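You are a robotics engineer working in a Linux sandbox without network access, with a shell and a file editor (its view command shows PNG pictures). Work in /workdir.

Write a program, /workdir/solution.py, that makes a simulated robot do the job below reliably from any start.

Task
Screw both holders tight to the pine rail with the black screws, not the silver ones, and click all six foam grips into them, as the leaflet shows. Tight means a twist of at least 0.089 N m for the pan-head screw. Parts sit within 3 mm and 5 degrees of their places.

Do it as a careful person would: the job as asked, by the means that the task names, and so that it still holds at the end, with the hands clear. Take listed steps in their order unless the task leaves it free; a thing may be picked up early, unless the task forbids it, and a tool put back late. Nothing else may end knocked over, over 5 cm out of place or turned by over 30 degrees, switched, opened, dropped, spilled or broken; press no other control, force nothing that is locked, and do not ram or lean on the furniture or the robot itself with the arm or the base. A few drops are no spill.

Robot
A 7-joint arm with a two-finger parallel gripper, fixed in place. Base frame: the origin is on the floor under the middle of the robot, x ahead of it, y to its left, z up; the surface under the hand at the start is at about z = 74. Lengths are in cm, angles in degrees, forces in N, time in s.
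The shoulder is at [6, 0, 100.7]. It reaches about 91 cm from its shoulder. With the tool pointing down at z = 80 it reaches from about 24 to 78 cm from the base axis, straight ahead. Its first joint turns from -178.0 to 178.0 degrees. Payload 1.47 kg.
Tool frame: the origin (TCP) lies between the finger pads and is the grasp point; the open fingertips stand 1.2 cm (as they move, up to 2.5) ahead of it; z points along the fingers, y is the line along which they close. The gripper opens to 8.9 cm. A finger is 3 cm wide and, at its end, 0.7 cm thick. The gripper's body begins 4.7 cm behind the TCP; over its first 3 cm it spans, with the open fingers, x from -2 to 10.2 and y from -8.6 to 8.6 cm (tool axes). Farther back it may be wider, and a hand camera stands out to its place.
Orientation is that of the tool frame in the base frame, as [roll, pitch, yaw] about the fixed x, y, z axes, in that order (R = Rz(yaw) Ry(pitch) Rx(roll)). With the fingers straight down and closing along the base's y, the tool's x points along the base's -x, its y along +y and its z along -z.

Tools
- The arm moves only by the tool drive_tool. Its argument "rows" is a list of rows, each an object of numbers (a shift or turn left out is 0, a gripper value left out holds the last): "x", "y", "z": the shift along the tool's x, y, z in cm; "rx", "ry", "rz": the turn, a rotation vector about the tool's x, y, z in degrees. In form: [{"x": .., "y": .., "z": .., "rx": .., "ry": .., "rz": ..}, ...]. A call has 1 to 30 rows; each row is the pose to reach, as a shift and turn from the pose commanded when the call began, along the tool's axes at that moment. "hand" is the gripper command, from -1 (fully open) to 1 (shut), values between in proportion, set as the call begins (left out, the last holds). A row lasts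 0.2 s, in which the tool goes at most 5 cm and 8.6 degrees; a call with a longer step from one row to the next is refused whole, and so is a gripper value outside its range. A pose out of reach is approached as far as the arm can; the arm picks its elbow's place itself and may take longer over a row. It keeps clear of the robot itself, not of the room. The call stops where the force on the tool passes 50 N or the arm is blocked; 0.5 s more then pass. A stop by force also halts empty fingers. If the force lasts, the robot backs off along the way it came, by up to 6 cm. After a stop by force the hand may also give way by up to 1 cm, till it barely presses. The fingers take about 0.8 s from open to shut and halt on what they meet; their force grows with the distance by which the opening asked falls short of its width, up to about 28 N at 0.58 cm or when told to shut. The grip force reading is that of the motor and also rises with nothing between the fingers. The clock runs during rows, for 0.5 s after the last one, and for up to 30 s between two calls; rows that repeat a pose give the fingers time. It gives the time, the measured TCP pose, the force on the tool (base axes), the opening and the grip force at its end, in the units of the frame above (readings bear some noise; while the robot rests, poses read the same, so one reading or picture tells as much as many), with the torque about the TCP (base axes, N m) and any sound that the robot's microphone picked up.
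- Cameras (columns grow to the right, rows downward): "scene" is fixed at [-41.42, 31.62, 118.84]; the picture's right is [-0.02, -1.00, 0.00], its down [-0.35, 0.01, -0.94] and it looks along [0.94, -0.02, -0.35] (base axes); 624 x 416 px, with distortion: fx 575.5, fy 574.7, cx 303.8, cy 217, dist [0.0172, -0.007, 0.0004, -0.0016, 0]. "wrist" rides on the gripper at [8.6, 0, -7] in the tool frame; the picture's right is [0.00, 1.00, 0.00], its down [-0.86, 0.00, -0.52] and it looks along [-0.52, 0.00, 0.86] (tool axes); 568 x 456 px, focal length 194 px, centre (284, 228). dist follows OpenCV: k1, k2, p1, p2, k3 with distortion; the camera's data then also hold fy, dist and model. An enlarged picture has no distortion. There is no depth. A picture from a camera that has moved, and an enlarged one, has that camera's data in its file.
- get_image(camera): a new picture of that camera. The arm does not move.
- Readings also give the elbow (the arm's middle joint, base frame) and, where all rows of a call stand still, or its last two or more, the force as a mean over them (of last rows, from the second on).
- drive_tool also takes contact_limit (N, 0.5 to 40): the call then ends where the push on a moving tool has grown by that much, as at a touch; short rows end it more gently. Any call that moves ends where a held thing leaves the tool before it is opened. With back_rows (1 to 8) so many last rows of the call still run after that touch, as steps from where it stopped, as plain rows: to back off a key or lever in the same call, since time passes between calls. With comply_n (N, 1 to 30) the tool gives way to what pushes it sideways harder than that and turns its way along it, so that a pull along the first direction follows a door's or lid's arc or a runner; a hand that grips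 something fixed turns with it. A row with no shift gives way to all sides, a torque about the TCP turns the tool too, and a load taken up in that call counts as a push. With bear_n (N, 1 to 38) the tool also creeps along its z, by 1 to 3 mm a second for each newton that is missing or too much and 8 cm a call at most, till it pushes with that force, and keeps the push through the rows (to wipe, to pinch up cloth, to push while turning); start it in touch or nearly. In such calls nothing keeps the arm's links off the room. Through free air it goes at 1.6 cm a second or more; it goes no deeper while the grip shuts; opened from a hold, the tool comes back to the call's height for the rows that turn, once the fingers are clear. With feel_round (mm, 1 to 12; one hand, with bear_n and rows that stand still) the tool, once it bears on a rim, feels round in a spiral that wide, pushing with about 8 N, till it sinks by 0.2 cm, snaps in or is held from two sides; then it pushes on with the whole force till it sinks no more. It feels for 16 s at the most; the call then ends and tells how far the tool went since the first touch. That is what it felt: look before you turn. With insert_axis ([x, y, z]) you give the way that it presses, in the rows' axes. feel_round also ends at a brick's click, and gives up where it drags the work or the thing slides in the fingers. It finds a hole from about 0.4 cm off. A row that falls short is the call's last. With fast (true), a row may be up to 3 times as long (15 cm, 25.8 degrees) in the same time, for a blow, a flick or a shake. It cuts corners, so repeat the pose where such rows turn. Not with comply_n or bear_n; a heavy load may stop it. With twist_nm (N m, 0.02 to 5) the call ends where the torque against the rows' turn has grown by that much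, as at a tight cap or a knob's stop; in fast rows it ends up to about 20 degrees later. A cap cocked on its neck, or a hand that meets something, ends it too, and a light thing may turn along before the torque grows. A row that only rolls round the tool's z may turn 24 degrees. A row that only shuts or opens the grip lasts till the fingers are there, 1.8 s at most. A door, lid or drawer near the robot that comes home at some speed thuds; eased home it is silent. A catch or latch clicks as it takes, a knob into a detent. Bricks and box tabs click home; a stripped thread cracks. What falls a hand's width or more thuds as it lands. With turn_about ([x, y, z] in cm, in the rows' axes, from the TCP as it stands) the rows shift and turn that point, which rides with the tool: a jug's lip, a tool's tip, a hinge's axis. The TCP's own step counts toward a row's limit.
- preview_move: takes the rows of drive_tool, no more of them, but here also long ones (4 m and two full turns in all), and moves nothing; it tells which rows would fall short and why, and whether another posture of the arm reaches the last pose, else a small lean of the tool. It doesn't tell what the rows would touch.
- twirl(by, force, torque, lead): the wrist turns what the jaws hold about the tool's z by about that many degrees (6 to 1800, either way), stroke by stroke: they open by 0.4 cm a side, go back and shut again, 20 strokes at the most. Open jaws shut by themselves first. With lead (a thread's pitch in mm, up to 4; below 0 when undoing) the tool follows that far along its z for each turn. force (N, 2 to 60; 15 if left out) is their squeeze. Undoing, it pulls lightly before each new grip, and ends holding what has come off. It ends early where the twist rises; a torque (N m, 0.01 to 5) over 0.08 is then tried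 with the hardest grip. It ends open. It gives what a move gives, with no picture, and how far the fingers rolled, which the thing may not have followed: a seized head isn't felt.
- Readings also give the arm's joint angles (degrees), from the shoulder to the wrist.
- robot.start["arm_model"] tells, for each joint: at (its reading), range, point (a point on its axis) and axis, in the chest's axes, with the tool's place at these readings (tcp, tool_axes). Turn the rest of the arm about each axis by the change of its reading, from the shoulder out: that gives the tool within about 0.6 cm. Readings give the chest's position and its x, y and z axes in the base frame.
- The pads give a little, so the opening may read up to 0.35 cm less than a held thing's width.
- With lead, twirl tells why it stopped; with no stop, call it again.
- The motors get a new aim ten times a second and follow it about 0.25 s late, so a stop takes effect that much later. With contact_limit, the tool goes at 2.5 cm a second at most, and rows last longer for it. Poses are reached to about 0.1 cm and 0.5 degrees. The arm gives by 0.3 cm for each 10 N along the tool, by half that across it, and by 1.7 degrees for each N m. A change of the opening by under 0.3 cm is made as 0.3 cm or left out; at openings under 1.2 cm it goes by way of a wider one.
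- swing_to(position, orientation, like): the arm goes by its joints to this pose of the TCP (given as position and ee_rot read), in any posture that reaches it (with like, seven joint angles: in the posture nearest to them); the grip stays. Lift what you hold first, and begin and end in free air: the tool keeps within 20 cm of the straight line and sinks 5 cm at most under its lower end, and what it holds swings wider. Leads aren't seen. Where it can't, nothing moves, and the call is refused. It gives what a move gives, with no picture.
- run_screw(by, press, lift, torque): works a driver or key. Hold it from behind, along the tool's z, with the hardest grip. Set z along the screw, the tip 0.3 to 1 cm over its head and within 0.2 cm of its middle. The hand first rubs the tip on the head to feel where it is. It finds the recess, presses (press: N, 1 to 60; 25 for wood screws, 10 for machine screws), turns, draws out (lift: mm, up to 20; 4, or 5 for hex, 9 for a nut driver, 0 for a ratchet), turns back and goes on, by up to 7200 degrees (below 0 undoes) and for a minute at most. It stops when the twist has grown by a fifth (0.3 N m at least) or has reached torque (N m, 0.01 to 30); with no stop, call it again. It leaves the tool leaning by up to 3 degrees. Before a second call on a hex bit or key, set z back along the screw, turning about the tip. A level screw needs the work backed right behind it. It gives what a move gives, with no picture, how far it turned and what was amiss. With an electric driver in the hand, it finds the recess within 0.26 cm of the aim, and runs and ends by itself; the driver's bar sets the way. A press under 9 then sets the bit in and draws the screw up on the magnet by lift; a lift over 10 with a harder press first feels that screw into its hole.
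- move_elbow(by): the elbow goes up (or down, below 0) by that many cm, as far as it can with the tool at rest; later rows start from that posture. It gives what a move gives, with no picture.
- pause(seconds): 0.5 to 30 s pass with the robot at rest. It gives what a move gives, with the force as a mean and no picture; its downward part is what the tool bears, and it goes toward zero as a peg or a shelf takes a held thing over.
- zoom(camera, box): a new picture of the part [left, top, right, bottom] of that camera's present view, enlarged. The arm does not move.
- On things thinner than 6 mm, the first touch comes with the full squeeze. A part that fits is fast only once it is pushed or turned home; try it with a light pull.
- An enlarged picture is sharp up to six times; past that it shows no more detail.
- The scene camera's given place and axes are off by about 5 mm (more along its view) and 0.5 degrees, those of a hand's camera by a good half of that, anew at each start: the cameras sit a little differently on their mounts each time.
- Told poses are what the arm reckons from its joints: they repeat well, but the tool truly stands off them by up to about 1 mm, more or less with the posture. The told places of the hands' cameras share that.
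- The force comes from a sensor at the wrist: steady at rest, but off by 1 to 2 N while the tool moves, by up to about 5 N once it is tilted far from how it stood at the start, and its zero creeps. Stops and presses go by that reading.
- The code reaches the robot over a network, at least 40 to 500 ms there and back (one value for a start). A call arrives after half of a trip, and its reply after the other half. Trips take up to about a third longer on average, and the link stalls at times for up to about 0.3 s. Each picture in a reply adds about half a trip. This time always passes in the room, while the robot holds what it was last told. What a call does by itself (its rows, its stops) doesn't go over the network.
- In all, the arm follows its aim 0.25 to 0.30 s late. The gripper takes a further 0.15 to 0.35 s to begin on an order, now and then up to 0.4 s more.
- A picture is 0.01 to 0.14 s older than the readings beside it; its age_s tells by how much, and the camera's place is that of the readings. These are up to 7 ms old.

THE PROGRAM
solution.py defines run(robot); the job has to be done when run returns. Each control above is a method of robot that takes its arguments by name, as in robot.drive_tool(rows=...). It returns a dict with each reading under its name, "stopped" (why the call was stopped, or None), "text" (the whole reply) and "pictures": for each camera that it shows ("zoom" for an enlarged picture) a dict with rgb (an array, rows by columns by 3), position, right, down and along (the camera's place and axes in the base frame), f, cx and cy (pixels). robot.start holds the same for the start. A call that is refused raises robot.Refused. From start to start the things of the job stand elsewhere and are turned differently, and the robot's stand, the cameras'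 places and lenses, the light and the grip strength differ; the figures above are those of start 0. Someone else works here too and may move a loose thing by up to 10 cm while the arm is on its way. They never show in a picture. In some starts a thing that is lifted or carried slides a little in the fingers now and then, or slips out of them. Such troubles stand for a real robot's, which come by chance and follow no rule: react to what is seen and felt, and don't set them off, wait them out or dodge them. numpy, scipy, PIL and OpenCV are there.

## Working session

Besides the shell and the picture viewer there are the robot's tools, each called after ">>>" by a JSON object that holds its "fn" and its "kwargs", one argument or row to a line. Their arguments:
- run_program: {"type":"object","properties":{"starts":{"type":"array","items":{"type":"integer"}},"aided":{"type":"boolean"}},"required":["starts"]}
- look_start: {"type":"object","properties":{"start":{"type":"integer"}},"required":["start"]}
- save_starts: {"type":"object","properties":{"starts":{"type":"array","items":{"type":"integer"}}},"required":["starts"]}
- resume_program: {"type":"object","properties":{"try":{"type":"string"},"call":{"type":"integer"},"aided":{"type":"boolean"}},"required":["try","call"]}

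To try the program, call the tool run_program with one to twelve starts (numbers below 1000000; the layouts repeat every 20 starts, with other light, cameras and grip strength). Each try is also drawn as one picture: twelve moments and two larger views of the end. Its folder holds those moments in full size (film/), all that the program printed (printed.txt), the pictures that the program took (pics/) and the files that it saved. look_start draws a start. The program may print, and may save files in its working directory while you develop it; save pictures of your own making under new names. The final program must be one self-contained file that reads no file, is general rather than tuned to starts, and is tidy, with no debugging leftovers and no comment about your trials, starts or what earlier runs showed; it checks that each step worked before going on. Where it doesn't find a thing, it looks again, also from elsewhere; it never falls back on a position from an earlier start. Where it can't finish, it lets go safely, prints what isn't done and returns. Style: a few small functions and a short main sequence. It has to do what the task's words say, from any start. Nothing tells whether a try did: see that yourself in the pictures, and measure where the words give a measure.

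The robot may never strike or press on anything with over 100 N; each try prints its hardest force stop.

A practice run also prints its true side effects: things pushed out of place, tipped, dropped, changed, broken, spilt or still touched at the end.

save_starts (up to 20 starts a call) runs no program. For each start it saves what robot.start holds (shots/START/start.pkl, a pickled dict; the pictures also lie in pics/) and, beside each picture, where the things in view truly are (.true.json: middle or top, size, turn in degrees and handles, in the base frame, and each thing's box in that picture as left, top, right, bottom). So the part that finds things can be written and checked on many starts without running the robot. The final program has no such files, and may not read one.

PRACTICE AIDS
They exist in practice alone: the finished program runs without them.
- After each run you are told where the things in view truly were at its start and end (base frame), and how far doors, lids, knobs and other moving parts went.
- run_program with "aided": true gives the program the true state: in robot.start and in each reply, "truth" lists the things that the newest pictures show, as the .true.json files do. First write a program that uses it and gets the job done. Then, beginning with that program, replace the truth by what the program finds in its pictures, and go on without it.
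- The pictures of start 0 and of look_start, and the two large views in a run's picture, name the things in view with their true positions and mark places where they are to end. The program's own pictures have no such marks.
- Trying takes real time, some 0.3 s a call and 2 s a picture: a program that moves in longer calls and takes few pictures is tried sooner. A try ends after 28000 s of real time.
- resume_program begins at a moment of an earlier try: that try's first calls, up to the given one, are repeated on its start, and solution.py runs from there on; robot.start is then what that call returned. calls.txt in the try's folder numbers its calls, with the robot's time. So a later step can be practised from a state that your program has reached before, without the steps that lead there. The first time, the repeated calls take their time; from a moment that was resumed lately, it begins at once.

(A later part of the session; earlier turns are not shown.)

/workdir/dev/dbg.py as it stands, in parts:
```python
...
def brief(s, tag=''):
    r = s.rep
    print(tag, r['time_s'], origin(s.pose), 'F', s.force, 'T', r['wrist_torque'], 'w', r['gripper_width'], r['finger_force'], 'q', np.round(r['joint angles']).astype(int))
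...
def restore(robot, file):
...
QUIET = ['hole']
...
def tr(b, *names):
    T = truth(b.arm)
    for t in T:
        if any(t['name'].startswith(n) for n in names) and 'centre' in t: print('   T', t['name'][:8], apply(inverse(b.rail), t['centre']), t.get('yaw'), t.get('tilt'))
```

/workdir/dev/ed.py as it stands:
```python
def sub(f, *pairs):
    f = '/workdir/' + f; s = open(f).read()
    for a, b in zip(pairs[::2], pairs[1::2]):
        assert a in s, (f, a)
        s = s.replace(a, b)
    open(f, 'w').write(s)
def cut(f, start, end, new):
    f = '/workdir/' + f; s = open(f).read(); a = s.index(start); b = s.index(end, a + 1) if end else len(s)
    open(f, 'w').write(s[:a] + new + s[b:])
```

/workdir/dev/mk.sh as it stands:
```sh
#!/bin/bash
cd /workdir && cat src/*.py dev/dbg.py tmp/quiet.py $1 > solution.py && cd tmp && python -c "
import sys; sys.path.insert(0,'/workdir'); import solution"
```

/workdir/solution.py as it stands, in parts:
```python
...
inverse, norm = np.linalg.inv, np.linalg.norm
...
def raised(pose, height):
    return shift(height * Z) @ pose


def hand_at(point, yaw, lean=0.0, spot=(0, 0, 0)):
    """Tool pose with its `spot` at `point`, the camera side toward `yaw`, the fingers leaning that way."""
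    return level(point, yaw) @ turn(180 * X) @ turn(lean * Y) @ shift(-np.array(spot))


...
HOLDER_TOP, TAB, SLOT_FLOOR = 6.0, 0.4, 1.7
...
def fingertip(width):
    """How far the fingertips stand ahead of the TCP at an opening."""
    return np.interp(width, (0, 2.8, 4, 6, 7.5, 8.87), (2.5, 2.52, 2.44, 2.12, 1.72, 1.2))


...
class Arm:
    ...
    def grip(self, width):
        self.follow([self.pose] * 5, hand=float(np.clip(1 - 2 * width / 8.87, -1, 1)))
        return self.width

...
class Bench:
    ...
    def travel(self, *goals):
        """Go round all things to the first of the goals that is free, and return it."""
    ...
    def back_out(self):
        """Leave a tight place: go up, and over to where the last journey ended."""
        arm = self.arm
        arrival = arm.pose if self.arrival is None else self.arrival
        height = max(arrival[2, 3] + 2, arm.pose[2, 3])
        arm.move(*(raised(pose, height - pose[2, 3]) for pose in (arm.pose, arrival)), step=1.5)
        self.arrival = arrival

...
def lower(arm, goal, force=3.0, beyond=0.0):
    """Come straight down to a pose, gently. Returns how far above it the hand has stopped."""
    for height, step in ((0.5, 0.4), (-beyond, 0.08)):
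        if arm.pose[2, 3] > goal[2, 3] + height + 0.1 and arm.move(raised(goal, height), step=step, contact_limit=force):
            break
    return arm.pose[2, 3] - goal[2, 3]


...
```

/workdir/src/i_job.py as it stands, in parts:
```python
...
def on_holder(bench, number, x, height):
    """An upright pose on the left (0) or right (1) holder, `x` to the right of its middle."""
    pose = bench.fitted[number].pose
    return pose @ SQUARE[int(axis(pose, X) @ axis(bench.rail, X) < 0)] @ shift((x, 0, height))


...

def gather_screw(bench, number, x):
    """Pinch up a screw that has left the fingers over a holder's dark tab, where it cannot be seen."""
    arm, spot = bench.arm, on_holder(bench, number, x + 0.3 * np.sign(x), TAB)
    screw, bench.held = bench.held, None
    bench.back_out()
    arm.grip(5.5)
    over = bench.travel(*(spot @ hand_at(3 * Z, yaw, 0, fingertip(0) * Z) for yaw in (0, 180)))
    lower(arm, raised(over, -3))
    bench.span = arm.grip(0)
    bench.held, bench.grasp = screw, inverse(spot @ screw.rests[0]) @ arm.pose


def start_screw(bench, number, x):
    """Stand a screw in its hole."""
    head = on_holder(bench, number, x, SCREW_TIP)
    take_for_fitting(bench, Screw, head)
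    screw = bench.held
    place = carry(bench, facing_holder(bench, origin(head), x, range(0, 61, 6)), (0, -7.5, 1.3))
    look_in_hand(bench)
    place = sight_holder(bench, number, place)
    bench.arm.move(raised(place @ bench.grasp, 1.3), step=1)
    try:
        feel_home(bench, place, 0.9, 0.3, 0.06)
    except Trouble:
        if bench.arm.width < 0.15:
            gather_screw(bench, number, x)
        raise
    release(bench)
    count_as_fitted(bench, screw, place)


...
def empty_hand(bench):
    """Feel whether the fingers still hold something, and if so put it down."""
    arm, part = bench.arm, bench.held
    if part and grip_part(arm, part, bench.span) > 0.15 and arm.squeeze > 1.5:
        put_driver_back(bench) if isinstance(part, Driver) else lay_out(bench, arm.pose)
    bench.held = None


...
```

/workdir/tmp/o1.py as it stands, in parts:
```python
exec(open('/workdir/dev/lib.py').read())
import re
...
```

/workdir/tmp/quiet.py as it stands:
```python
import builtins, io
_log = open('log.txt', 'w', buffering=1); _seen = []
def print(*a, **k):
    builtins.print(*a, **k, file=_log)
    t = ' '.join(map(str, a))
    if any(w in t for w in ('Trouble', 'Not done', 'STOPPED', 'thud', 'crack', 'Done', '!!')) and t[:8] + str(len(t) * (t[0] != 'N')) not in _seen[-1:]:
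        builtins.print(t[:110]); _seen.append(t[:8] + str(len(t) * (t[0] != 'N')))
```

>>> {"fn": "resume_program", "kwargs": {
  "try": "062_start29",
  "call": 267,
  "aided": true
}}

```text
start 29: the program ran to its end; ended at 552 s after 133 calls; force stops 0; side effects: none; picture: runs/070_start29/film.png
truly, at the start (base frame, cm): three-slot holder middle [21.8, 35.4, 77.0], turned 120.0 degrees; three-slot holder middle [53.0, 2.9, 77.0], turned -33.0 degrees; foam grip middle [18.8, 55.4, 75.3], turned -64.0 degrees; foam grip middle [19.3, 68.5, 75.3], turned 152.0 degrees; foam grip middle [27.0, 81.7, 75.3], turned -75.0 degrees; foam grip middle [31.5, 76.1, 75.3], turned -17.0 degrees; foam grip middle [12.9, 62.9, 75.3], turned -56.0 degrees; foam grip middle [8.2, 68.7, 75.3], turned 26.0 degrees; pan-head screw middle [43.3, 27.8, 74.3], turned 177.0 degrees; pan-head screw middle [42.4, 21.6, 74.3], turned -77.0 degrees; rack top rail middle [45.5, 42.2, 75.9], turned -45.0 degrees; boxed screw middle [9.1, 55.5, 74.7], turned -147.0 degrees; leaflet middle [55.0, 61.2, 87.3], turned -45.0 degrees; boxed screw middle [7.2, 53.6, 74.7], turned 85.0 degrees; screw carton middle [6.6, 55.6, 74.8], turned -41.0 degrees; boxed screw middle [6.0, 57.9, 74.7], turned -88.0 degrees
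truly, at the end (base frame, cm): three-slot holder middle [37.2, 50.3, 80.5], turned 135.0 degrees; three-slot holder middle [53.6, 34.1, 80.5], turned -45.0 degrees; foam grip middle [18.8, 55.4, 75.3], turned -64.0 degrees; foam grip middle [19.3, 68.5, 75.3], turned 152.0 degrees; foam grip middle [27.0, 81.7, 75.3], turned -75.0 degrees; foam grip middle [31.5, 76.1, 75.3], turned -17.0 degrees; foam grip middle [12.9, 62.9, 75.3], turned -56.0 degrees; foam grip middle [8.2, 68.7, 75.3], turned 26.0 degrees; pan-head screw middle [43.9, 43.8, 78.5], turned -86.0 degrees; pan-head screw middle [30.7, 56.9, 78.5], turned 151.0 degrees; pan-head screw middle [36.4, 31.4, 74.3], turned -36.0 degrees; rack top rail middle [45.4, 42.2, 75.9], turned -45.0 degrees; screw block middle [58.5, 7.9, 75.1], turned -45.0 degrees; leaflet middle [55.0, 61.2, 87.3], turned -45.0 degrees; boxed screw middle [9.1, 55.5, 74.7], turned -147.0 degrees; boxed screw middle [7.2, 53.6, 74.7], turned 85.0 degrees
truly, parts that move: electric cross screwdriver shaft turns from 0 (shut) to 360 (open) degrees: 0 at the start, 0 to 0 on the way, 0 at the end; way bar (green end pushed in: it drives in; red: o slides from -5 (shut) to 5 (open) mm: 5 at the start, 5 to 5 on the way, 5 at the end
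 395.6 [44.2  43.86 81.26] F [1.59 1.9  6.19] T [-0.06, -0.01, 0.0] w 0.0 21.9 q [ 40  32  10 101  -7  47  98]
    9 STOPPED stopped in row 3: the held thing left the tool; the commanded pose is now the measured one
 396.6 [43.95 43.56 83.89] F [-0.1  0.6 -0.2] T [-0.09, 0.0, 0.0] w 0.0 23.0 q [ 40  29  10 100  -6  51  98]
   T pan-head [-20.65  -0.03   4.52] 151.0 0
   T pan-head [-1.91 -0.81  4.32] 158.0 82
   T pan-head [-20.65  -0.03   4.52] 151.0 0
   T pan-head [-1.91 -0.81  4.32] 158.0 82
survey 47 leafle -7,10; screwd 35,4; holder ; foam g -41,15 -37,0 -45,-8 -34,14 -38,-8 -28,-10; screw 48,-10 21,-13 15,23;
   T pan-head [-2.19  0.03  4.52] -86.0 0
   T pan-head [-20.79  -0.03   4.52] 151.0 0
   T pan-head [-2.9  -0.53  4.32] 143.0 81
 529.7 [44.09 43.31 80.53] F [0.79 0.84 1.75] T [0.0, 0.01, -0.02] w 2.09 27.7 q [ 23  36  30 101 -22  50 108]
 531.3 [44.12 43.31 85.29] F [ 0.2  0.3 -0.2] T [-0.06, 0.04, 0.0] w 2.09 27.5 q [ 22  31  32  99 -19  56 106]
  travel off 126 0.05 [-16.  25.  63. 133. -35.  40. -62.] [ 48.  11.  -0. 135.   0.  34. -87.]
   T pan-head [-2.19  0.03  4.52] -86.0 0
   T pan-head [-20.79  -0.03   4.52] 151.0 0
   T pan-head [  1.27 -14.04   0.32] -36.0 81
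```

```bash
cd /workdir && cat > tmp/e.py <<'E'
import sys; sys.path.insert(0,'/workdir/dev')
from ed import *
cut('src/i_job.py', 'def gather_screw(', 'def start_screw(', '''def gather_screw(bench, number, x):
    """Pinch up a screw that has left the fingers over a holder's dark tab, where it cannot be seen."""
    arm, spot = bench.arm, on_holder(bench, number, x + 0.3 * np.sign(x), TAB)
    screw, bench.held = bench.held, None
    for _ in range(3):
        bench.back_out()
        arm.grip(5.5)
        over = bench.travel(*(spot @ hand_at(3 * Z, yaw, 0, fingertip(0) * Z) for yaw in (0, 180)))
        lower(arm, raised(over, -3), 3, 0.05)
        if arm.grip(0) > 0.15:
            bench.held, bench.grasp, bench.span = screw, inverse(spot @ screw.rests[0]) @ arm.pose, arm.width
            return


''')
E
python tmp/e.py; cat > tmp/t.py <<'E'
import glob
QUIET += ['pressing', 'ease', 'scores', 'lowered', 'home', 'fit']
def run(robot):
    b = restore(robot, '/workdir/runs/062_start29/pose0263.pkl')
    gather_screw(b, 0, 9.3); b.arm.brief()
    b.back_out(); b.arm.brief()
    empty_hand(b)
    tr(b, 'pan')
    b.held = b.fitted.pop(); b.loose.append(b.held)
    gather_screw(b, 0, -9.3); b.arm.brief()
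    b.back_out(); b.arm.brief()
    empty_hand(b)
    tr(b, 'pan')
E
cat src/*.py dev/dbg.py tmp/t.py > solution.py
```

```text
(no output)
```

>>> {"fn": "resume_program", "kwargs": {
  "try": "062_start29",
  "call": 267,
  "aided": true
}}

```text
start 29: the program crashed; ended at 456 s after 40 calls; force stops 0; side effects: none; picture: runs/071_start29/film.png
truly, at the start (base frame, cm): three-slot holder middle [21.8, 35.4, 77.0], turned 120.0 degrees; three-slot holder middle [53.0, 2.9, 77.0], turned -33.0 degrees; foam grip middle [18.8, 55.4, 75.3], turned -64.0 degrees; foam grip middle [19.3, 68.5, 75.3], turned 152.0 degrees; foam grip middle [27.0, 81.7, 75.3], turned -75.0 degrees; foam grip middle [31.5, 76.1, 75.3], turned -17.0 degrees; foam grip middle [12.9, 62.9, 75.3], turned -56.0 degrees; foam grip middle [8.2, 68.7, 75.3], turned 26.0 degrees; pan-head screw middle [43.3, 27.8, 74.3], turned 177.0 degrees; pan-head screw middle [42.4, 21.6, 74.3], turned -77.0 degrees; rack top rail middle [45.5, 42.2, 75.9], turned -45.0 degrees; boxed screw middle [9.1, 55.5, 74.7], turned -147.0 degrees; leaflet middle [55.0, 61.2, 87.3], turned -45.0 degrees; boxed screw middle [7.2, 53.6, 74.7], turned 85.0 degrees; screw carton middle [6.6, 55.6, 74.8], turned -41.0 degrees; boxed screw middle [6.0, 57.9, 74.7], turned -88.0 degrees
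truly, at the end (base frame, cm): three-slot holder middle [37.4, 50.2, 80.5], turned 135.0 degrees; three-slot holder middle [53.7, 34.0, 80.5], turned -45.0 degrees; foam grip middle [18.8, 55.4, 75.3], turned -64.0 degrees; foam grip middle [19.3, 68.5, 75.3], turned 152.0 degrees; foam grip middle [27.0, 81.7, 75.3], turned -75.0 degrees; foam grip middle [31.5, 76.1, 75.3], turned -17.0 degrees; foam grip middle [12.9, 62.9, 75.3], turned -56.0 degrees; foam grip middle [8.2, 68.7, 75.3], turned 26.0 degrees; pan-head screw middle [20.2, 46.4, 74.3], turned -108.0 degrees; pan-head screw middle [35.8, 32.4, 74.3], turned -39.0 degrees; boxed screw middle [9.1, 55.5, 74.7], turned -147.0 degrees; boxed screw middle [7.2, 53.6, 74.7], turned 85.0 degrees; screw carton middle [6.6, 55.6, 74.8], turned -41.0 degrees; boxed screw middle [6.0, 57.9, 74.7], turned -88.0 degrees; boxed screw middle [4.4, 56.2, 74.7], turned -102.0 degrees; rack top rail middle [45.5, 42.2, 75.9], turned -45.0 degrees
truly, parts that move: electric cross screwdriver shaft turns from 0 (shut) to 360 (open) degrees: 0 at the start, 0 to 0 on the way, 0 at the end; way bar (green end pushed in: it drives in; red: o slides from -5 (shut) to 5 (open) mm: 5 at the start, 5 to 5 on the way, 5 at the end
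    9 STOPPED stopped in row 3: the held thing left the tool; the commanded pose is now the measured one
 408.4 [43.92 43.44 80.5 ] F [-1.91 -2.02  3.19] T [-0.13, 0.07, 0.02] w 2.0 27.7 q [ 40  32  10 101  -7  47  98]
 410.0 [44.04 43.63 85.27] F [0.2 0.4 0. ] T [-0.07, 0.03, 0.0] w 2.0 27.9 q [40 28 10 99 -6 53 98]
   T pan-head [ 20.08 -13.76   0.32] 37.0 81
   T pan-head [-20.65   0.11   4.52] 151.0 0
   T pan-head [  0.14 -13.75   0.32] -39.0 81
 449.9 [30.44 57.14 80.5 ] F [-0.28 -0.36  2.87] T [-0.07, 0.04, -0.01] w 0.87 27.9 q [ 59  40  10  88  -8  52 117]
 451.5 [30.47 57.09 85.21] F [ 0.2  0.2 -0.1] T [-0.03, 0.04, 0.0] w 0.87 28.7 q [ 58  36  11  86  -7  58 116]
    38 heard: thud
    38 STOPPED stopped in row 7: the held thing left the tool; the commanded pose is now the measured one
Traceback (most recent call last):
  File "solution.py", line 1493, in run
    empty_hand(b)
    ~~~~~~~~~~^^^
  File "solution.py", line 1321, in empty_hand
    put_driver_back(bench) if isinstance(part, Driver) else lay_out(bench, arm.pose)
                                                            ~~~~~~~^^^^^^^^^^^^^^^^^
  File "solution.py", line 997, in lay_out
    place = carry(bench, list(itertools.islice(free, 8)), 3 * Z)
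  File "solution.py", line 964, in carry
    goal = bench.travel(*goals)
  File "solution.py", line 741, in travel
    raise Trouble(stopped)
<run_path>.Trouble: stopped in row 7: the held thing left the tool; the commanded pose is now the measured one
```

```bash
cd /workdir && dev/mk.sh
```

```text
(no output)
```

>>> {"fn": "run_program", "kwargs": {
  "starts": [25,27,30,31,33,34,37,38,39,49],
  "aided": true
}}

```text
start 25: the program ran to its end; ended at 1871 s after 807 calls; force stops 0; side effects: hr grip6 is still touched; picture: runs/072_start25/film.png
truly, at the start (base frame, cm): three-slot holder middle [41.6, 19.2, 77.0], turned -61.0 degrees; three-slot holder middle [53.1, -6.0, 77.0], turned -49.0 degrees; foam grip middle [22.1, 34.9, 75.3], turned 131.0 degrees; foam grip middle [54.6, 41.8, 75.3], turned -14.0 degrees; foam grip middle [29.0, 28.2, 75.3], turned 82.0 degrees; foam grip middle [28.6, 56.9, 75.3], turned 78.0 degrees; foam grip middle [30.5, 18.0, 75.3], turned -76.0 degrees; foam grip middle [27.4, 72.6, 75.3], turned -164.0 degrees; pan-head screw middle [35.6, 13.7, 74.3], turned -151.0 degrees; boxed screw middle [16.2, 41.4, 74.7], turned -147.0 degrees; boxed screw middle [14.3, 39.4, 74.7], turned 85.0 degrees; screw carton middle [13.6, 41.5, 74.8], turned -41.0 degrees; boxed screw middle [13.1, 43.7, 74.7], turned -88.0 degrees; boxed screw middle [11.4, 42.0, 74.7], turned -102.0 degrees; rack top rail middle [52.5, 28.1, 75.9], turned -45.0 degrees
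truly, at the end (base frame, cm): three-slot holder middle [44.3, 36.3, 80.5], turned -45.0 degrees; three-slot holder middle [60.5, 20.0, 80.5], turned -45.0 degrees; foam grip middle [56.8, 23.6, 81.2], turned 135.0 degrees; foam grip middle [40.6, 40.0, 81.2], turned 135.0 degrees; foam grip middle [44.3, 36.3, 81.2], turned 134.0 degrees; foam grip middle [60.5, 20.0, 81.2], turned -45.0 degrees; foam grip middle [47.9, 32.6, 81.2], turned 134.0 degrees; foam grip middle [29.4, 68.8, 89.6], turned 70.0 degrees; pan-head screw middle [37.7, 42.8, 77.4], turned 121.0 degrees; folding card middle [34.8, 88.1, 87.3], turned -45.0 degrees; boxed screw middle [13.1, 43.7, 74.7], turned -88.0 degrees; boxed screw middle [16.2, 41.4, 74.7], turned -147.0 degrees; screw carton middle [13.6, 41.5, 74.8], turned -41.0 degrees; boxed screw middle [11.4, 42.0, 74.7], turned -102.0 degrees; boxed screw middle [14.3, 39.4, 74.7], turned 85.0 degrees; folded teal t-shirt middle [-4.6, 70.0, 77.1], turned -44.0 degrees
truly, parts that move: way bar (green end pushed in: it drives in; red: o slides from -5 (shut) to 5 (open) mm: 5 at the start, 5 to 5 on the way, 5 at the end; electric cross screwdriver shaft turns from 0 (shut) to 360 (open) degrees: 0 at the start, -8984.2 to 0 on the way, -8984.2 at the end
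Trouble: the arm fell short.
Trouble: the hand finds no free way.
Not done: drop foam 1 5.2

start 27: the program ran to its end; ended at 1831 s after 1021 calls; force stops 0; side effects: none; picture: runs/072_start27/film.png
truly, at the start (base frame, cm): three-slot holder middle [38.1, 15.5, 77.0], turned -93.0 degrees; three-slot holder middle [53.8, 1.0, 77.0], turned 155.0 degrees; foam grip middle [34.9, 50.8, 75.3], turned -52.0 degrees; foam grip middle [30.3, 43.5, 75.3], turned 151.0 degrees; foam grip middle [24.8, 49.6, 75.3], turned 39.0 degrees; foam grip middle [45.9, 48.9, 75.3], turned -19.0 degrees; foam grip middle [37.6, 60.3, 75.3], turned 19.0 degrees; foam grip middle [57.7, 34.7, 75.3], turned -44.0 degrees; pan-head screw middle [58.5, 8.7, 74.4], turned 66.0 degrees; pan-head screw middle [60.2, -12.0, 74.3], turned 175.0 degrees
truly, at the end (base frame, cm): three-slot holder middle [51.4, 29.2, 80.5], turned -45.0 degrees; three-slot holder middle [67.6, 12.8, 80.5], turned 135.0 degrees; foam grip middle [63.9, 16.5, 81.2], turned 135.0 degrees; foam grip middle [55.0, 25.5, 81.2], turned -46.0 degrees; foam grip middle [71.3, 9.1, 81.2], turned 135.0 degrees; foam grip middle [51.4, 29.2, 81.2], turned -45.0 degrees; foam grip middle [67.6, 12.8, 81.2], turned 134.0 degrees; foam grip middle [47.7, 33.0, 81.2], turned -43.0 degrees; pan-head screw middle [61.0, 19.5, 77.4], turned 99.0 degrees; pan-head screw middle [74.2, 6.3, 77.4], turned -117.0 degrees; pan-head screw middle [57.9, 22.6, 77.4], turned -155.0 degrees; rack top rail middle [59.5, 21.0, 75.9], turned -45.0 degrees; leaflet middle [79.9, 37.6, 87.3], turned -58.0 degrees; screw block middle [72.7, -13.3, 75.1], turned -45.0 degrees; electric cross screwdriver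 middle [90.9, 1.2, 89.9], turned -72.0 degrees; way bar (green end pushed in: it drives in; red: o middle [90.5, 1.2, 84.8], slid to 0.5 (shut -0.5, open 0.5)
truly, parts that move: way bar (green end pushed in: it drives in; red: o slides from -5 (shut) to 5 (open) mm: 5 at the start, 5 to 5 on the way, 5 at the end; electric cross screwdriver shaft turns from 0 (shut) to 360 (open) degrees: 0 at the start, -8919.8 to 0 on the way, -8919.8 at the end
    188 STOPPED stopped in row 8: the held thing left the tool; the commanded pose is now the measured one
    196 STOPPED stopped in row 1: the held thing left the tool; the commanded pose is now the measured one
Trouble: the screw is not in the fingers as it should be.
Trouble: a screw has been moved.
Trouble: a foam grip has not clicked.

start 30: the program ran to its end; ended at 1735 s after 820 calls; force stops 0; side effects: none; picture: runs/072_start30/film.png
truly, at the start (base frame, cm): three-slot holder middle [24.1, 33.4, 77.0], turned -168.0 degrees; three-slot holder middle [39.5, 12.7, 77.0], turned -46.0 degrees; foam grip middle [50.4, 45.4, 75.3], turned 53.0 degrees; foam grip middle [30.7, 61.2, 75.3], turned 134.0 degrees; foam grip middle [23.3, 68.3, 75.3], turned -46.0 degrees; foam grip middle [23.7, 53.1, 75.3], turned 138.0 degrees; foam grip middle [37.9, 63.4, 75.3], turned -58.0 degrees; foam grip middle [41.8, 21.2, 75.3], turned -23.0 degrees; pan-head screw middle [70.2, -3.3, 74.3], turned 125.0 degrees; pan-head screw middle [49.9, 16.7, 74.3], turned -31.0 degrees; rack top rail middle [52.5, 28.1, 75.9], turned -45.0 degrees; boxed screw middle [14.3, 39.4, 74.7], turned 85.0 degrees; boxed screw middle [16.2, 41.4, 74.7], turned -147.0 degrees; screw carton middle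 [13.6, 41.5, 74.8], turned -41.0 degrees; boxed screw middle [11.4, 42.0, 74.7], turned -102.0 degrees; boxed screw middle [13.1, 43.7, 74.7], turned -88.0 degrees
truly, at the end (base frame, cm): three-slot holder middle [44.3, 36.1, 80.5], turned 135.0 degrees; three-slot holder middle [60.6, 19.8, 80.5], turned -45.0 degrees; foam grip middle [40.6, 39.8, 81.2], turned -45.0 degrees; foam grip middle [60.6, 19.8, 81.2], turned -45.0 degrees; foam grip middle [64.3, 16.2, 81.2], turned 136.0 degrees; foam grip middle [48.0, 32.4, 81.2], turned -45.0 degrees; foam grip middle [56.9, 23.5, 81.2], turned -45.0 degrees; foam grip middle [44.3, 36.1, 81.2], turned -46.0 degrees; pan-head screw middle [67.2, 13.3, 77.4], turned -127.0 degrees; pan-head screw middle [54.1, 26.4, 77.4], turned 98.0 degrees; pan-head screw middle [37.8, 42.7, 77.4], turned 65.0 degrees; pan-head screw middle [50.9, 29.5, 77.4], turned -137.0 degrees; rack top rail middle [52.5, 28.0, 75.9], turned -45.0 degrees; electric cross screwdriver middle [80.1, 8.7, 89.9], turned -28.0 degrees; way bar (green end pushed in: it drives in; red: o middle [80.0, 8.1, 84.8], slid to 0.5 (shut -0.5, open 0.5); leaflet middle [74.6, 41.6, 87.3], turned -43.0 degrees
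truly, parts that move: way bar (green end pushed in: it drives in; red: o slides from -5 (shut) to 5 (open) mm: 5 at the start, 5 to 5 on the way, 5 at the end; electric cross screwdriver shaft turns from 0 (shut) to 360 (open) degrees: 0 at the start, -8930.4 to 0 on the way, -8930.4 at the end

start 31: the program ran to its end; ended at 1370 s after 825 calls; force stops 0; side effects: none; picture: runs/072_start31/film.png
truly, at the start (base frame, cm): three-slot holder middle [40.9, 25.6, 77.0], turned -42.0 degrees; three-slot holder middle [55.7, 7.4, 77.0], turned 6.0 degrees; foam grip middle [37.7, 60.2, 75.3], turned -104.0 degrees; foam grip middle [42.3, 53.2, 75.3], turned -104.0 degrees; foam grip middle [37.4, 43.4, 75.3], turned -120.0 degrees; foam grip middle [40.2, 33.2, 75.3], turned -133.0 degrees; foam grip middle [40.4, 15.8, 75.3], turned 116.0 degrees; foam grip middle [68.1, 34.2, 75.3], turned 105.0 degrees; pan-head screw middle [60.8, -5.7, 74.3], turned 150.0 degrees; pan-head screw middle [70.5, -14.2, 74.3], turned -16.0 degrees; pan-head screw middle [65.9, 12.1, 74.7], turned -107.0 degrees; boxed screw middle [22.0, 38.5, 74.7], turned -102.0 degrees; boxed screw middle [24.9, 35.9, 74.7], turned 85.0 degrees; boxed screw middle [23.7, 40.2, 74.7], turned -88.0 degrees; screw carton middle [24.3, 38.0, 74.8], turned -41.0 degrees; boxed screw middle [26.8, 37.8, 74.7], turned -147.0 degrees
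truly, at the end (base frame, cm): three-slot holder middle [54.9, 32.7, 80.5], turned -45.0 degrees; three-slot holder middle [71.2, 16.5, 80.5], turned 135.0 degrees; foam grip middle [74.8, 12.8, 81.2], turned 136.0 degrees; foam grip middle [71.2, 16.5, 81.2], turned 135.0 degrees; foam grip middle [67.5, 20.2, 81.2], turned 136.0 degrees; foam grip middle [51.2, 36.4, 81.2], turned 135.0 degrees; foam grip middle [58.6, 29.0, 81.2], turned 135.0 degrees; foam grip middle [54.9, 32.7, 81.2], turned -45.0 degrees; pan-head screw middle [61.5, 26.1, 77.4], turned -88.0 degrees; pan-head screw middle [77.8, 9.9, 77.4], turned 163.0 degrees; pan-head screw middle [64.6, 23.0, 77.4], turned 130.0 degrees; rack top rail middle [63.1, 24.6, 75.9], turned -45.0 degrees; screw block middle [76.2, -9.8, 75.1], turned -45.0 degrees; leaflet middle [76.8, 47.9, 87.3], turned -39.0 degrees; boxed screw middle [26.8, 37.8, 74.7], turned -147.0 degrees; electric cross screwdriver middle [91.4, -6.0, 89.9], turned -20.0 degrees
truly, parts that move: way bar (green end pushed in: it drives in; red: o slides from -5 (shut) to 5 (open) mm: 5 at the start, 5 to 5 on the way, 5 at the end; electric cross screwdriver shaft turns from 0 (shut) to 360 (open) degrees: 0 at the start, -8999.8 to 0 on the way, -8999.8 at the end
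Trouble: a screw has been moved.

start 33: the program ran to its end; ended at 1687 s after 990 calls; force stops 0; side effects: none; picture: runs/072_start33/film.png
truly, at the start (base frame, cm): three-slot holder middle [26.0, 39.5, 77.0], turned 177.0 degrees; three-slot holder middle [41.1, 19.5, 77.0], turned 101.0 degrees; foam grip middle [9.6, 56.8, 75.3], turned 31.0 degrees; foam grip middle [33.7, 57.4, 75.3], turned -130.0 degrees; foam grip middle [29.4, 61.0, 75.3], turned -49.0 degrees; foam grip middle [37.5, 63.9, 75.3], turned 177.0 degrees; foam grip middle [54.7, 46.4, 75.3], turned -59.0 degrees; foam grip middle [26.3, 71.8, 75.3], turned -48.0 degrees; boxed screw middle [14.3, 46.5, 74.7], turned 85.0 degrees; boxed screw middle [16.2, 48.4, 74.7], turned -147.0 degrees; screw carton middle [13.6, 48.6, 74.8], turned -41.0 degrees; boxed screw middle [11.4, 49.1, 74.7], turned -102.0 degrees; boxed screw middle [13.1, 50.8, 74.7], turned -88.0 degrees
truly, at the end (base frame, cm): three-slot holder middle [44.2, 43.2, 80.5], turned 135.0 degrees; three-slot holder middle [60.5, 27.0, 80.5], turned 135.0 degrees; foam grip middle [64.2, 23.3, 81.2], turned 135.0 degrees; foam grip middle [40.6, 46.9, 81.2], turned 135.0 degrees; foam grip middle [56.8, 30.6, 81.2], turned -45.0 degrees; foam grip middle [47.9, 39.6, 81.2], turned -45.0 degrees; foam grip middle [44.2, 43.2, 81.2], turned -46.0 degrees; foam grip middle [60.5, 27.0, 81.2], turned -45.0 degrees; pan-head screw middle [54.0, 33.6, 77.4], turned 97.0 degrees; pan-head screw middle [67.1, 20.4, 77.4], turned -108.0 degrees; pan-head screw middle [50.9, 36.7, 77.4], turned -87.0 degrees; rack top rail middle [52.4, 35.1, 75.9], turned -45.0 degrees; leaflet middle [73.0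, 52.1, 87.3], turned -56.0 degrees; screw block middle [65.6, 0.8, 75.1], turned -45.0 degrees; boxed screw middle [16.2, 48.4, 74.7], turned -147.0 degrees; boxed screw middle [14.3, 46.5, 74.7], turned 85.0 degrees
truly, parts that move: way bar (green end pushed in: it drives in; red: o slides from -5 (shut) to 5 (open) mm: 5 at the start, 5 to 5 on the way, 5 at the end; electric cross screwdriver shaft turns from 0 (shut) to 360 (open) degrees: 0 at the start, -8911.2 to 0 on the way, -8911.2 at the end
Trouble: a holder has been moved.
Trouble: the holder has shifted in the fingers.

start 34: the program ran to its end; ended at 1638 s after 1049 calls; force stops 0; side effects: none; picture: runs/072_start34/film.png
truly, at the start (base frame, cm): three-slot holder middle [32.9, 24.7, 77.0], turned 112.0 degrees; three-slot holder middle [49.8, 7.4, 77.0], turned -52.0 degrees; foam grip middle [30.1, 44.6, 75.3], turned 104.0 degrees; foam grip middle [24.5, 60.6, 75.3], turned -23.0 degrees; foam grip middle [28.5, 52.9, 75.3], turned -117.0 degrees; foam grip middle [56.4, 51.6, 75.3], turned 129.0 degrees; foam grip middle [21.4, 55.7, 75.3], turned -37.0 degrees; foam grip middle [38.7, 53.1, 75.3], turned 86.0 degrees; pan-head screw middle [49.3, -0.1, 74.3], turned -171.0 degrees; pan-head screw middle [56.2, -10.1, 74.3], turned 178.0 degrees; rack top rail middle [56.1, 24.5, 75.9], turned -45.0 degrees
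truly, at the end (base frame, cm): three-slot holder middle [48.0, 32.5, 80.5], turned 135.0 degrees; three-slot holder middle [64.2, 16.3, 80.5], turned -45.0 degrees; foam grip middle [44.3, 36.2, 81.2], turned 135.0 degrees; foam grip middle [67.8, 12.6, 81.2], turned 135.0 degrees; foam grip middle [60.5, 19.9, 81.2], turned -45.0 degrees; foam grip middle [48.0, 32.5, 81.2], turned 135.0 degrees; foam grip middle [64.2, 16.3, 81.2], turned 135.0 degrees; foam grip middle [51.6, 28.8, 81.2], turned -44.0 degrees; pan-head screw middle [54.5, 26.0, 77.4], turned -118.0 degrees; pan-head screw middle [70.8, 9.7, 77.4], turned 152.0 degrees; pan-head screw middle [57.6, 22.8, 77.4], turned 119.0 degrees; rack top rail middle [56.1, 24.4, 75.9], turned -45.0 degrees; screw block middle [69.2, -9.8, 75.1], turned -45.0 degrees; leaflet middle [80.6, 39.1, 87.3], turned -44.0 degrees; boxed screw middle [19.7, 37.8, 74.7], turned -147.0 degrees; electric cross screwdriver middle [88.2, 3.5, 89.9], turned -77.0 degrees
truly, parts that move: way bar (green end pushed in: it drives in; red: o slides from -5 (shut) to 5 (open) mm: 5 at the start, 5 to 5 on the way, 5 at the end; electric cross screwdriver shaft turns from 0 (shut) to 360 (open) degrees: 0 at the start, -8920.5 to 0 on the way, -8920.5 at the end
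Trouble: a screw is not where it was seen.
    225 STOPPED stopped in row 4: the held thing left the tool; the commanded pose is now the measured one
Trouble: a screw is not where it was seen.
Trouble: the bit sticks.

start 37: the program ran to its end; ended at 1550 s after 892 calls; force stops 0; side effects: none; picture: runs/072_start37/film.png
truly, at the start (base frame, cm): three-slot holder middle [36.3, -19.9, 77.0], turned 0.0 degrees; three-slot holder middle [15.0, -39.3, 77.0], turned -115.0 degrees; foam grip middle [52.2, -13.8, 75.3], turned 99.0 degrees; foam grip middle [71.9, -18.2, 75.3], turned -14.0 degrees; foam grip middle [63.6, -11.6, 75.3], turned -158.0 degrees; foam grip middle [69.8, -31.7, 75.3], turned 135.0 degrees; foam grip middle [61.4, -32.9, 75.3], turned 89.0 degrees; foam grip middle [73.2, -27.2, 75.3], turned 167.0 degrees; pan-head screw middle [15.5, -51.1, 74.3], turned 92.0 degrees; rack top rail middle [35.1, -45.5, 75.9], turned -135.0 degrees; leaflet middle [59.1, -60.3, 87.3], turned -126.0 degrees; boxed screw middle [48.4, -9.2, 74.7], turned 123.0 degrees
truly, at the end (base frame, cm): three-slot holder middle [43.2, -37.3, 80.5], turned 45.0 degrees; three-slot holder middle [26.9, -53.5, 80.5], turned -135.0 degrees; foam grip middle [43.2, -37.3, 81.2], turned -135.0 degrees; foam grip middle [23.3, -57.2, 81.2], turned -135.0 degrees; foam grip middle [26.9, -53.5, 81.2], turned -135.0 degrees; foam grip middle [39.5, -40.9, 81.2], turned -136.0 degrees; foam grip middle [46.9, -33.6, 81.2], turned 45.0 degrees; foam grip middle [30.6, -49.9, 81.2], turned -135.0 degrees; pan-head screw middle [33.5, -47.0, 77.4], turned 43.0 degrees; pan-head screw middle [36.6, -43.9, 77.4], turned 148.0 degrees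; pan-head screw middle [49.8, -30.7, 77.4], turned -147.0 degrees; pan-head screw middle [20.3, -60.1, 77.4], turned 169.0 degrees; rack top rail middle [35.1, -45.4, 75.9], turned -135.0 degrees; screw block middle [0.8, -58.5, 75.1], turned -135.0 degrees; leaflet middle [59.1, -60.3, 87.3], turned -126.0 degrees; boxed screw middle [48.4, -9.2, 74.7], turned 123.0 degrees
truly, parts that move: way bar (green end pushed in: it drives in; red: o slides from -5 (shut) to 5 (open) mm: 5 at the start, 5 to 5 on the way, 5 at the end; electric cross screwdriver shaft turns from 0 (shut) to 360 (open) degrees: 0 at the start, -8993.8 to 0 on the way, -8993.8 at the end
Trouble: a screw has been moved.

start 38: the program ran to its end; ended at 1408 s after 814 calls; force stops 0; side effects: none; picture: runs/072_start38/film.png
truly, at the start (base frame, cm): three-slot holder middle [18.8, 69.6, 77.0], turned -138.0 degrees; three-slot holder middle [43.8, 22.0, 77.0], turned -78.0 degrees; foam grip middle [30.4, 63.3, 75.3], turned 69.0 degrees; foam grip middle [22.1, 57.5, 75.3], turned 175.0 degrees; foam grip middle [36.9, 72.1, 75.3], turned 129.0 degrees; foam grip middle [52.6, 64.8, 75.3], turned -57.0 degrees; foam grip middle [31.6, 39.5, 75.3], turned -24.0 degrees; foam grip middle [22.9, 42.8, 75.3], turned -65.0 degrees; pan-head screw middle [60.6, -6.5, 74.3], turned -86.0 degrees; pan-head screw middle [56.9, 17.9, 74.3], turned 137.0 degrees; rack top rail middle [52.5, 35.1, 75.9], turned -45.0 degrees; leaflet middle [75.1, 40.9, 87.3], turned -51.0 degrees; boxed screw middle [16.2, 48.4, 74.7], turned -147.0 degrees; boxed screw middle [14.3, 46.5, 74.7], turned 85.0 degrees; electric cross screwdriver middle [78.4, 6.9, 89.9],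 turned -46.0 degrees; screw carton middle [13.6, 48.6, 74.8], turned -41.0 degrees
truly, at the end (base frame, cm): three-slot holder middle [60.6, 26.9, 80.5], turned 135.0 degrees; three-slot holder middle [44.3, 43.2, 80.5], turned -45.0 degrees; foam grip middle [56.9, 30.6, 81.2], turned -45.0 degrees; foam grip middle [60.6, 26.9, 81.2], turned -45.0 degrees; foam grip middle [64.2, 23.2, 81.2], turned 135.0 degrees; foam grip middle [48.0, 39.5, 81.2], turned -45.0 degrees; foam grip middle [40.6, 46.9, 81.2], turned 135.0 degrees; foam grip middle [44.3, 43.2, 81.2], turned -44.0 degrees; pan-head screw middle [50.9, 36.6, 77.4], turned -119.0 degrees; pan-head screw middle [54.0, 33.5, 77.4], turned 133.0 degrees; pan-head screw middle [67.2, 20.4, 77.4], turned -133.0 degrees; rack top rail middle [52.5, 35.1, 75.9], turned -45.0 degrees; leaflet middle [75.1, 40.9, 87.3], turned -51.0 degrees; electric cross screwdriver middle [78.6, 6.7, 89.9], turned -44.0 degrees; screw block middle [65.6, 0.8, 75.1], turned -45.0 degrees; way bar (green end pushed in: it drives in; red: o middle [78.2, 6.5, 84.8], slid to 0.5 (shut -0.5, open 0.5)
truly, parts that move: way bar (green end pushed in: it drives in; red: o slides from -5 (shut) to 5 (open) mm: 5 at the start, 5 to 5 on the way, 5 at the end; electric cross screwdriver shaft turns from 0 (shut) to 360 (open) degrees: 0 at the start, -9024.8 to 0 on the way, -9024.8 at the end

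start 39: the program ran to its end; ended at 2004 s after 1088 calls; force stops 0; side effects: none; picture: runs/072_start39/film.png
truly, at the start (base frame, cm): three-slot holder middle [44.6, 11.7, 77.0], turned -142.0 degrees; three-slot holder middle [53.8, 0.4, 77.0], turned 96.0 degrees; foam grip middle [22.8, 46.1, 75.3], turned -123.0 degrees; foam grip middle [49.0, 49.2, 75.3], turned -56.0 degrees; foam grip middle [31.6, 22.7, 75.3], turned 65.0 degrees; foam grip middle [22.9, 59.7, 75.3], turned -177.0 degrees; foam grip middle [57.9, 39.0, 75.3], turned 121.0 degrees; foam grip middle [29.1, 35.8, 75.3], turned -59.0 degrees; rack top rail middle [56.1, 24.5, 75.9], turned -45.0 degrees; screw block middle [69.2, -9.8, 75.1], turned -45.0 degrees; electric cross screwdriver middle [85.0, -0.1, 89.9], turned -34.0 degrees
truly, at the end (base frame, cm): three-slot holder middle [47.9, 32.7, 80.5], turned -45.0 degrees; three-slot holder middle [64.1, 16.4, 80.5], turned 135.0 degrees; foam grip middle [64.1, 16.4, 81.2], turned 135.0 degrees; foam grip middle [44.2, 36.4, 81.2], turned 135.0 degrees; foam grip middle [51.5, 29.0, 81.2], turned 135.0 degrees; foam grip middle [67.8, 12.7, 81.2], turned 135.0 degrees; foam grip middle [47.9, 32.7, 81.2], turned 135.0 degrees; foam grip middle [60.4, 20.0, 81.2], turned -46.0 degrees; pan-head screw middle [57.6, 23.0, 77.4], turned -116.0 degrees; pan-head screw middle [70.7, 9.8, 77.4], turned -125.0 degrees; pan-head screw middle [54.4, 26.1, 77.4], turned -90.0 degrees; rack top rail middle [56.0, 24.5, 75.9], turned -45.0 degrees; electric cross screwdriver middle [84.9, 0.1, 89.9], turned -32.0 degrees; leaflet middle [76.9, 41.1, 87.3], turned -43.0 degrees; screw block middle [69.2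, -9.8, 75.1], turned -45.0 degrees; way bar (green end pushed in: it drives in; red: o middle [84.7, -0.3, 84.8], slid to 0.5 (shut -0.5, open 0.5)
truly, parts that move: way bar (green end pushed in: it drives in; red: o slides from -5 (shut) to 5 (open) mm: 5 at the start, 5 to 5 on the way, 5 at the end; electric cross screwdriver shaft turns from 0 (shut) to 360 (open) degrees: 0 at the start, -9017 to 0 on the way, -9017 at the end
    167 STOPPED stopped in row 1: the held thing left the tool; the commanded pose is now the measured one
Trouble: stopped in row 1: the held thing left the tool; the commanded pose is now the measured one.
    330 STOPPED stopped in row 2: the held thing left the tool; the commanded pose is now the measured one
Trouble: stopped in row 2: the held thing left the tool; the commanded pose is now the measured one.
    676 heard: thud
    676 STOPPED stopped in row 13: the held thing left the tool; the commanded pose is now the measured one
Trouble: stopped in row 13: the held thing left the tool; the commanded pose is now the measured one.
Trouble: the foam grip does not sink into its place.

start 49: the program ran to its end; ended at 1633 s after 872 calls; force stops 0; side effects: none; picture: runs/072_start49/film.png
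truly, at the start (base frame, cm): three-slot holder middle [21.8, 35.4, 77.0], turned 120.0 degrees; three-slot holder middle [53.0, 2.9, 77.0], turned -33.0 degrees; foam grip middle [18.8, 55.4, 75.3], turned -64.0 degrees; foam grip middle [19.3, 68.5, 75.3], turned 152.0 degrees; foam grip middle [27.0, 81.7, 75.3], turned -75.0 degrees; foam grip middle [31.5, 76.1, 75.3], turned -17.0 degrees; foam grip middle [12.9, 62.9, 75.3], turned -56.0 degrees; foam grip middle [8.2, 68.7, 75.3], turned 26.0 degrees; pan-head screw middle [43.3, 27.8, 74.3], turned 177.0 degrees; pan-head screw middle [42.4, 21.6, 74.3], turned -77.0 degrees; boxed screw middle [7.2, 53.6, 74.7], turned 85.0 degrees; boxed screw middle [9.1, 55.5, 74.7], turned -147.0 degrees; boxed screw middle [4.4, 56.2, 74.7], turned -102.0 degrees; screw carton middle [6.6, 55.6, 74.8], turned -41.0 degrees; boxed screw middle [6.0, 57.9, 74.7], turned -88.0 degrees
truly, at the end (base frame, cm): three-slot holder middle [37.2, 50.3, 80.5], turned 135.0 degrees; three-slot holder middle [53.5, 34.0, 80.5], turned -45.0 degrees; foam grip middle [33.6, 54.0, 81.2], turned 135.0 degrees; foam grip middle [37.2, 50.3, 81.2], turned 135.0 degrees; foam grip middle [53.5, 34.0, 81.2], turned -45.0 degrees; foam grip middle [40.9, 46.6, 81.2], turned -46.0 degrees; foam grip middle [49.8, 37.7, 81.2], turned -46.0 degrees; foam grip middle [57.1, 30.4, 81.2], turned -45.0 degrees; pan-head screw middle [46.9, 40.6, 77.4], turned 131.0 degrees; pan-head screw middle [60.1, 27.5, 77.4], turned -119.0 degrees; pan-head screw middle [30.7, 56.9, 77.4], turned 112.0 degrees; pan-head screw middle [43.8, 43.7, 77.4], turned -92.0 degrees; rack top rail middle [45.4, 42.2, 75.9], turned -45.0 degrees; leaflet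 middle [55.0, 61.2, 87.3], turned -45.0 degrees; electric cross screwdriver middle [72.8, 20.2, 89.9], turned -22.0 degrees; way bar (green end pushed in: it drives in; red: o middle [72.7, 19.7, 84.8], slid to 0.5 (shut -0.5, open 0.5)
truly, parts that move: way bar (green end pushed in: it drives in; red: o slides from -5 (shut) to 5 (open) mm: 5 at the start, 5 to 5 on the way, 5 at the end; electric cross screwdriver shaft turns from 0 (shut) to 360 (open) degrees: 0 at the start, -9011.5 to 0 on the way, -9011.5 at the end
Trouble: a screw has been moved.
```

```bash
cd /workdir && tail -32 runs/072_start25/log.txt | cut -c1-150 | uniq | head -14; grep -n "" runs/072_start25/trace.txt | tail -62 | head -22 | cut -d: -f2- | cut -c1-120; echo; grep -n -B48 "bit sticks" runs/072_start34/log.txt | cut -c1-110 | awk 'NR<22 || NR>46'
```

```text
STAGE click_foam 1 0.0 call 732 time 1567.4 cpu 31
  fit 739 foam g 2 0.93 [-0.02  0.03 -0.2 ] [-1. -0. -0.] err [-0.03  0.01  0.04] tilt 90
  notch [ 0.4   0.06 -0.15 -0.02]
  take foam grip 0.05 0 2.8 4.4 [ 0.13  0.23 -0.97]
  fit 743 foam g 1 0.96 [ 0.02 -0.08  0.06] [-0. -0.  0.] err [0.07 0.02 0.02] tilt 90
  lowered -0.04
Trouble: the arm fell short.
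Trouble: the hand finds no free way.
Not done: drop foam 1 5.2
Not done: click foam 1 5.2
746 drive 1597.4 n7 h c2.5 p[26.09, 72.08, 76.8] F[-0.3, -0.9, 0.0] w4.44 f0.0 
747 drive 1600.0 n5 h0.549 c p[26.09, 72.1, 76.84] F[-0.5, -0.6, 0.7] w2.28 f7.7 
748 drive 1601.6 n3 h c p[26.13, 72.07, 78.79] F[-0.3, -1.1, -0.3] w2.28 f6.6 
749 drive 1603.8 n4 h c p[26.06, 71.92, 88.98] F[-0.5, -1.0, -0.3] w2.28 f7.4 
750 drive 1605.3 n27 h c p[28.13, 68.26, 89.15] F[-0.6, -1.0, 0.3] w2.28 f7.6 
751 drive 1607.0 n3 h c p[28.08, 68.19, 91.06] F[-0.3, -1.0, -0.2] w2.28 f7.1 
752 drive 1609.0 n5 h0.549 c p[28.08, 68.19, 91.04] F[-0.5, -1.0, -0.2] w2.28 f6.9 
753 drive 1615.5 n2 h c p[28.11, 68.26, 91.16] F[-0.3, -1.0, 0.0] w2.28 f7.4 
754 drive 1617.5 n5 h0.549 c p[28.12, 68.25, 91.16] F[-0.2, -1.0, -0.1] w2.28 f7.2 
755 drive 1624.0 n2 h c p[28.12, 68.25, 91.16] F[-0.2, -0.9, -0.1] w2.28 f7.7 
756 drive 1626.0 n5 h0.549 c p[28.12, 68.25, 91.16] F[-0.3, -1.0, -0.2] w2.28 f7.9 
757 drive 1632.4 n2 h c p[28.12, 68.25, 91.16] F[-0.2, -1.0, -0.1] w2.28 f6.9 
758 drive 1634.4 n5 h0.549 c p[28.12, 68.25, 91.16] F[-0.3, -1.0, 0.0] w2.28 f8.0 
759 drive 1640.8 n2 h c p[28.14, 68.36, 91.17] F[-0.2, -1.1, 0.0] w2.28 f7.0 
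760 drive 1642.8 n5 h0.549 c p[28.15, 68.36, 91.14] F[-0.2, -1.1, -0.2] w2.28 f7.7 
761 drive 1649.2 n2 h c p[28.13, 68.24, 91.23] F[-0.1, -1.0, 0.0] w2.28 f7.1 
762 drive 1651.3 n5 h0.549 c p[28.12, 68.25, 91.24] F[-0.1, -1.0, -0.1] w2.28 f7.0 
763 drive 1657.6 n2 h c p[28.12, 68.25, 91.24] F[-0.1, -0.8, -0.1] w2.28 f7.9 
764 drive 1659.6 n5 h0.549 c p[28.12, 68.25, 91.24] F[-0.1, -0.9, -0.1] w2.28 f7.6 
765 drive 1665.9 n2 h c p[28.12, 68.25, 91.24] F[-0.1, -0.9, 0.0] w2.28 f7.4 
766 drive 1668.0 n5 h0.549 c p[28.12, 68.25, 91.24] F[-0.1, -0.9, 0.0] w2.28 f7.2 
767 drive 1674.4 n2 h c p[28.12, 68.25, 91.24] F[-0.1, -1.0, -0.1] w2.28 f7.3 

189-  fit 542 screwd H 0.8 [ 0.01  0.06 -0.01] [ 0. -0.  0.] err [-0.03  0.05 -0.08] tilt 0
190-  tip0544 [-0.06 -0.1 ] 0.68
191-  socket [0.06 0.08 0.  ] 0.75
192-  home 0 [-0.01  0.07] 1.59
193-  home 1 [-0.34 -0.26] 1.56
194-  home 2 [ 0.54 -0.06] 1.62
195-  home 3 [-0.3   0.28] 1.61
196-  home 4 [-0.05 -0.43] -0.19
197-  ease -4.51 [-0.22 -0.2   0.5 ] 0.02
198-  ease -4.01 [-0.29 -0.01 -0.06] -0.0
199-  ease -3.48 [-0.15  0.04 -0.08] 0.02
200-  ease -3.05 [0.33 0.26 0.57] 0.01
201-  ease -2.7 [0.15 0.4  4.03] -0.02
202-  ease -2.65 [0.7  0.32 2.98] -0.01
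203-  ease -2.58 [0.18 0.19 2.47] -0.02
204-  ease -2.52 [0.2  0.24 3.72] -0.02
205-  ease -2.49 [ 0.63 -0.03  1.92] 0.01
206-  ease -2.47 [0.13 0.12 1.72] 0.01
207-  ease -2.37 [ 0.   -0.63  3.51] -0.02
208-  ease -2.33 [0.58 0.25 1.73] -0.04
209-  ease -2.32 [-0.65  0.25  2.55] -0.01
235-  ease -1.28 [ 0.94 -0.26  2.  ] 0.01
236-  ease -1.25 [-0.77 -0.51  2.16] 0.01
237:Trouble: the bit sticks.
```

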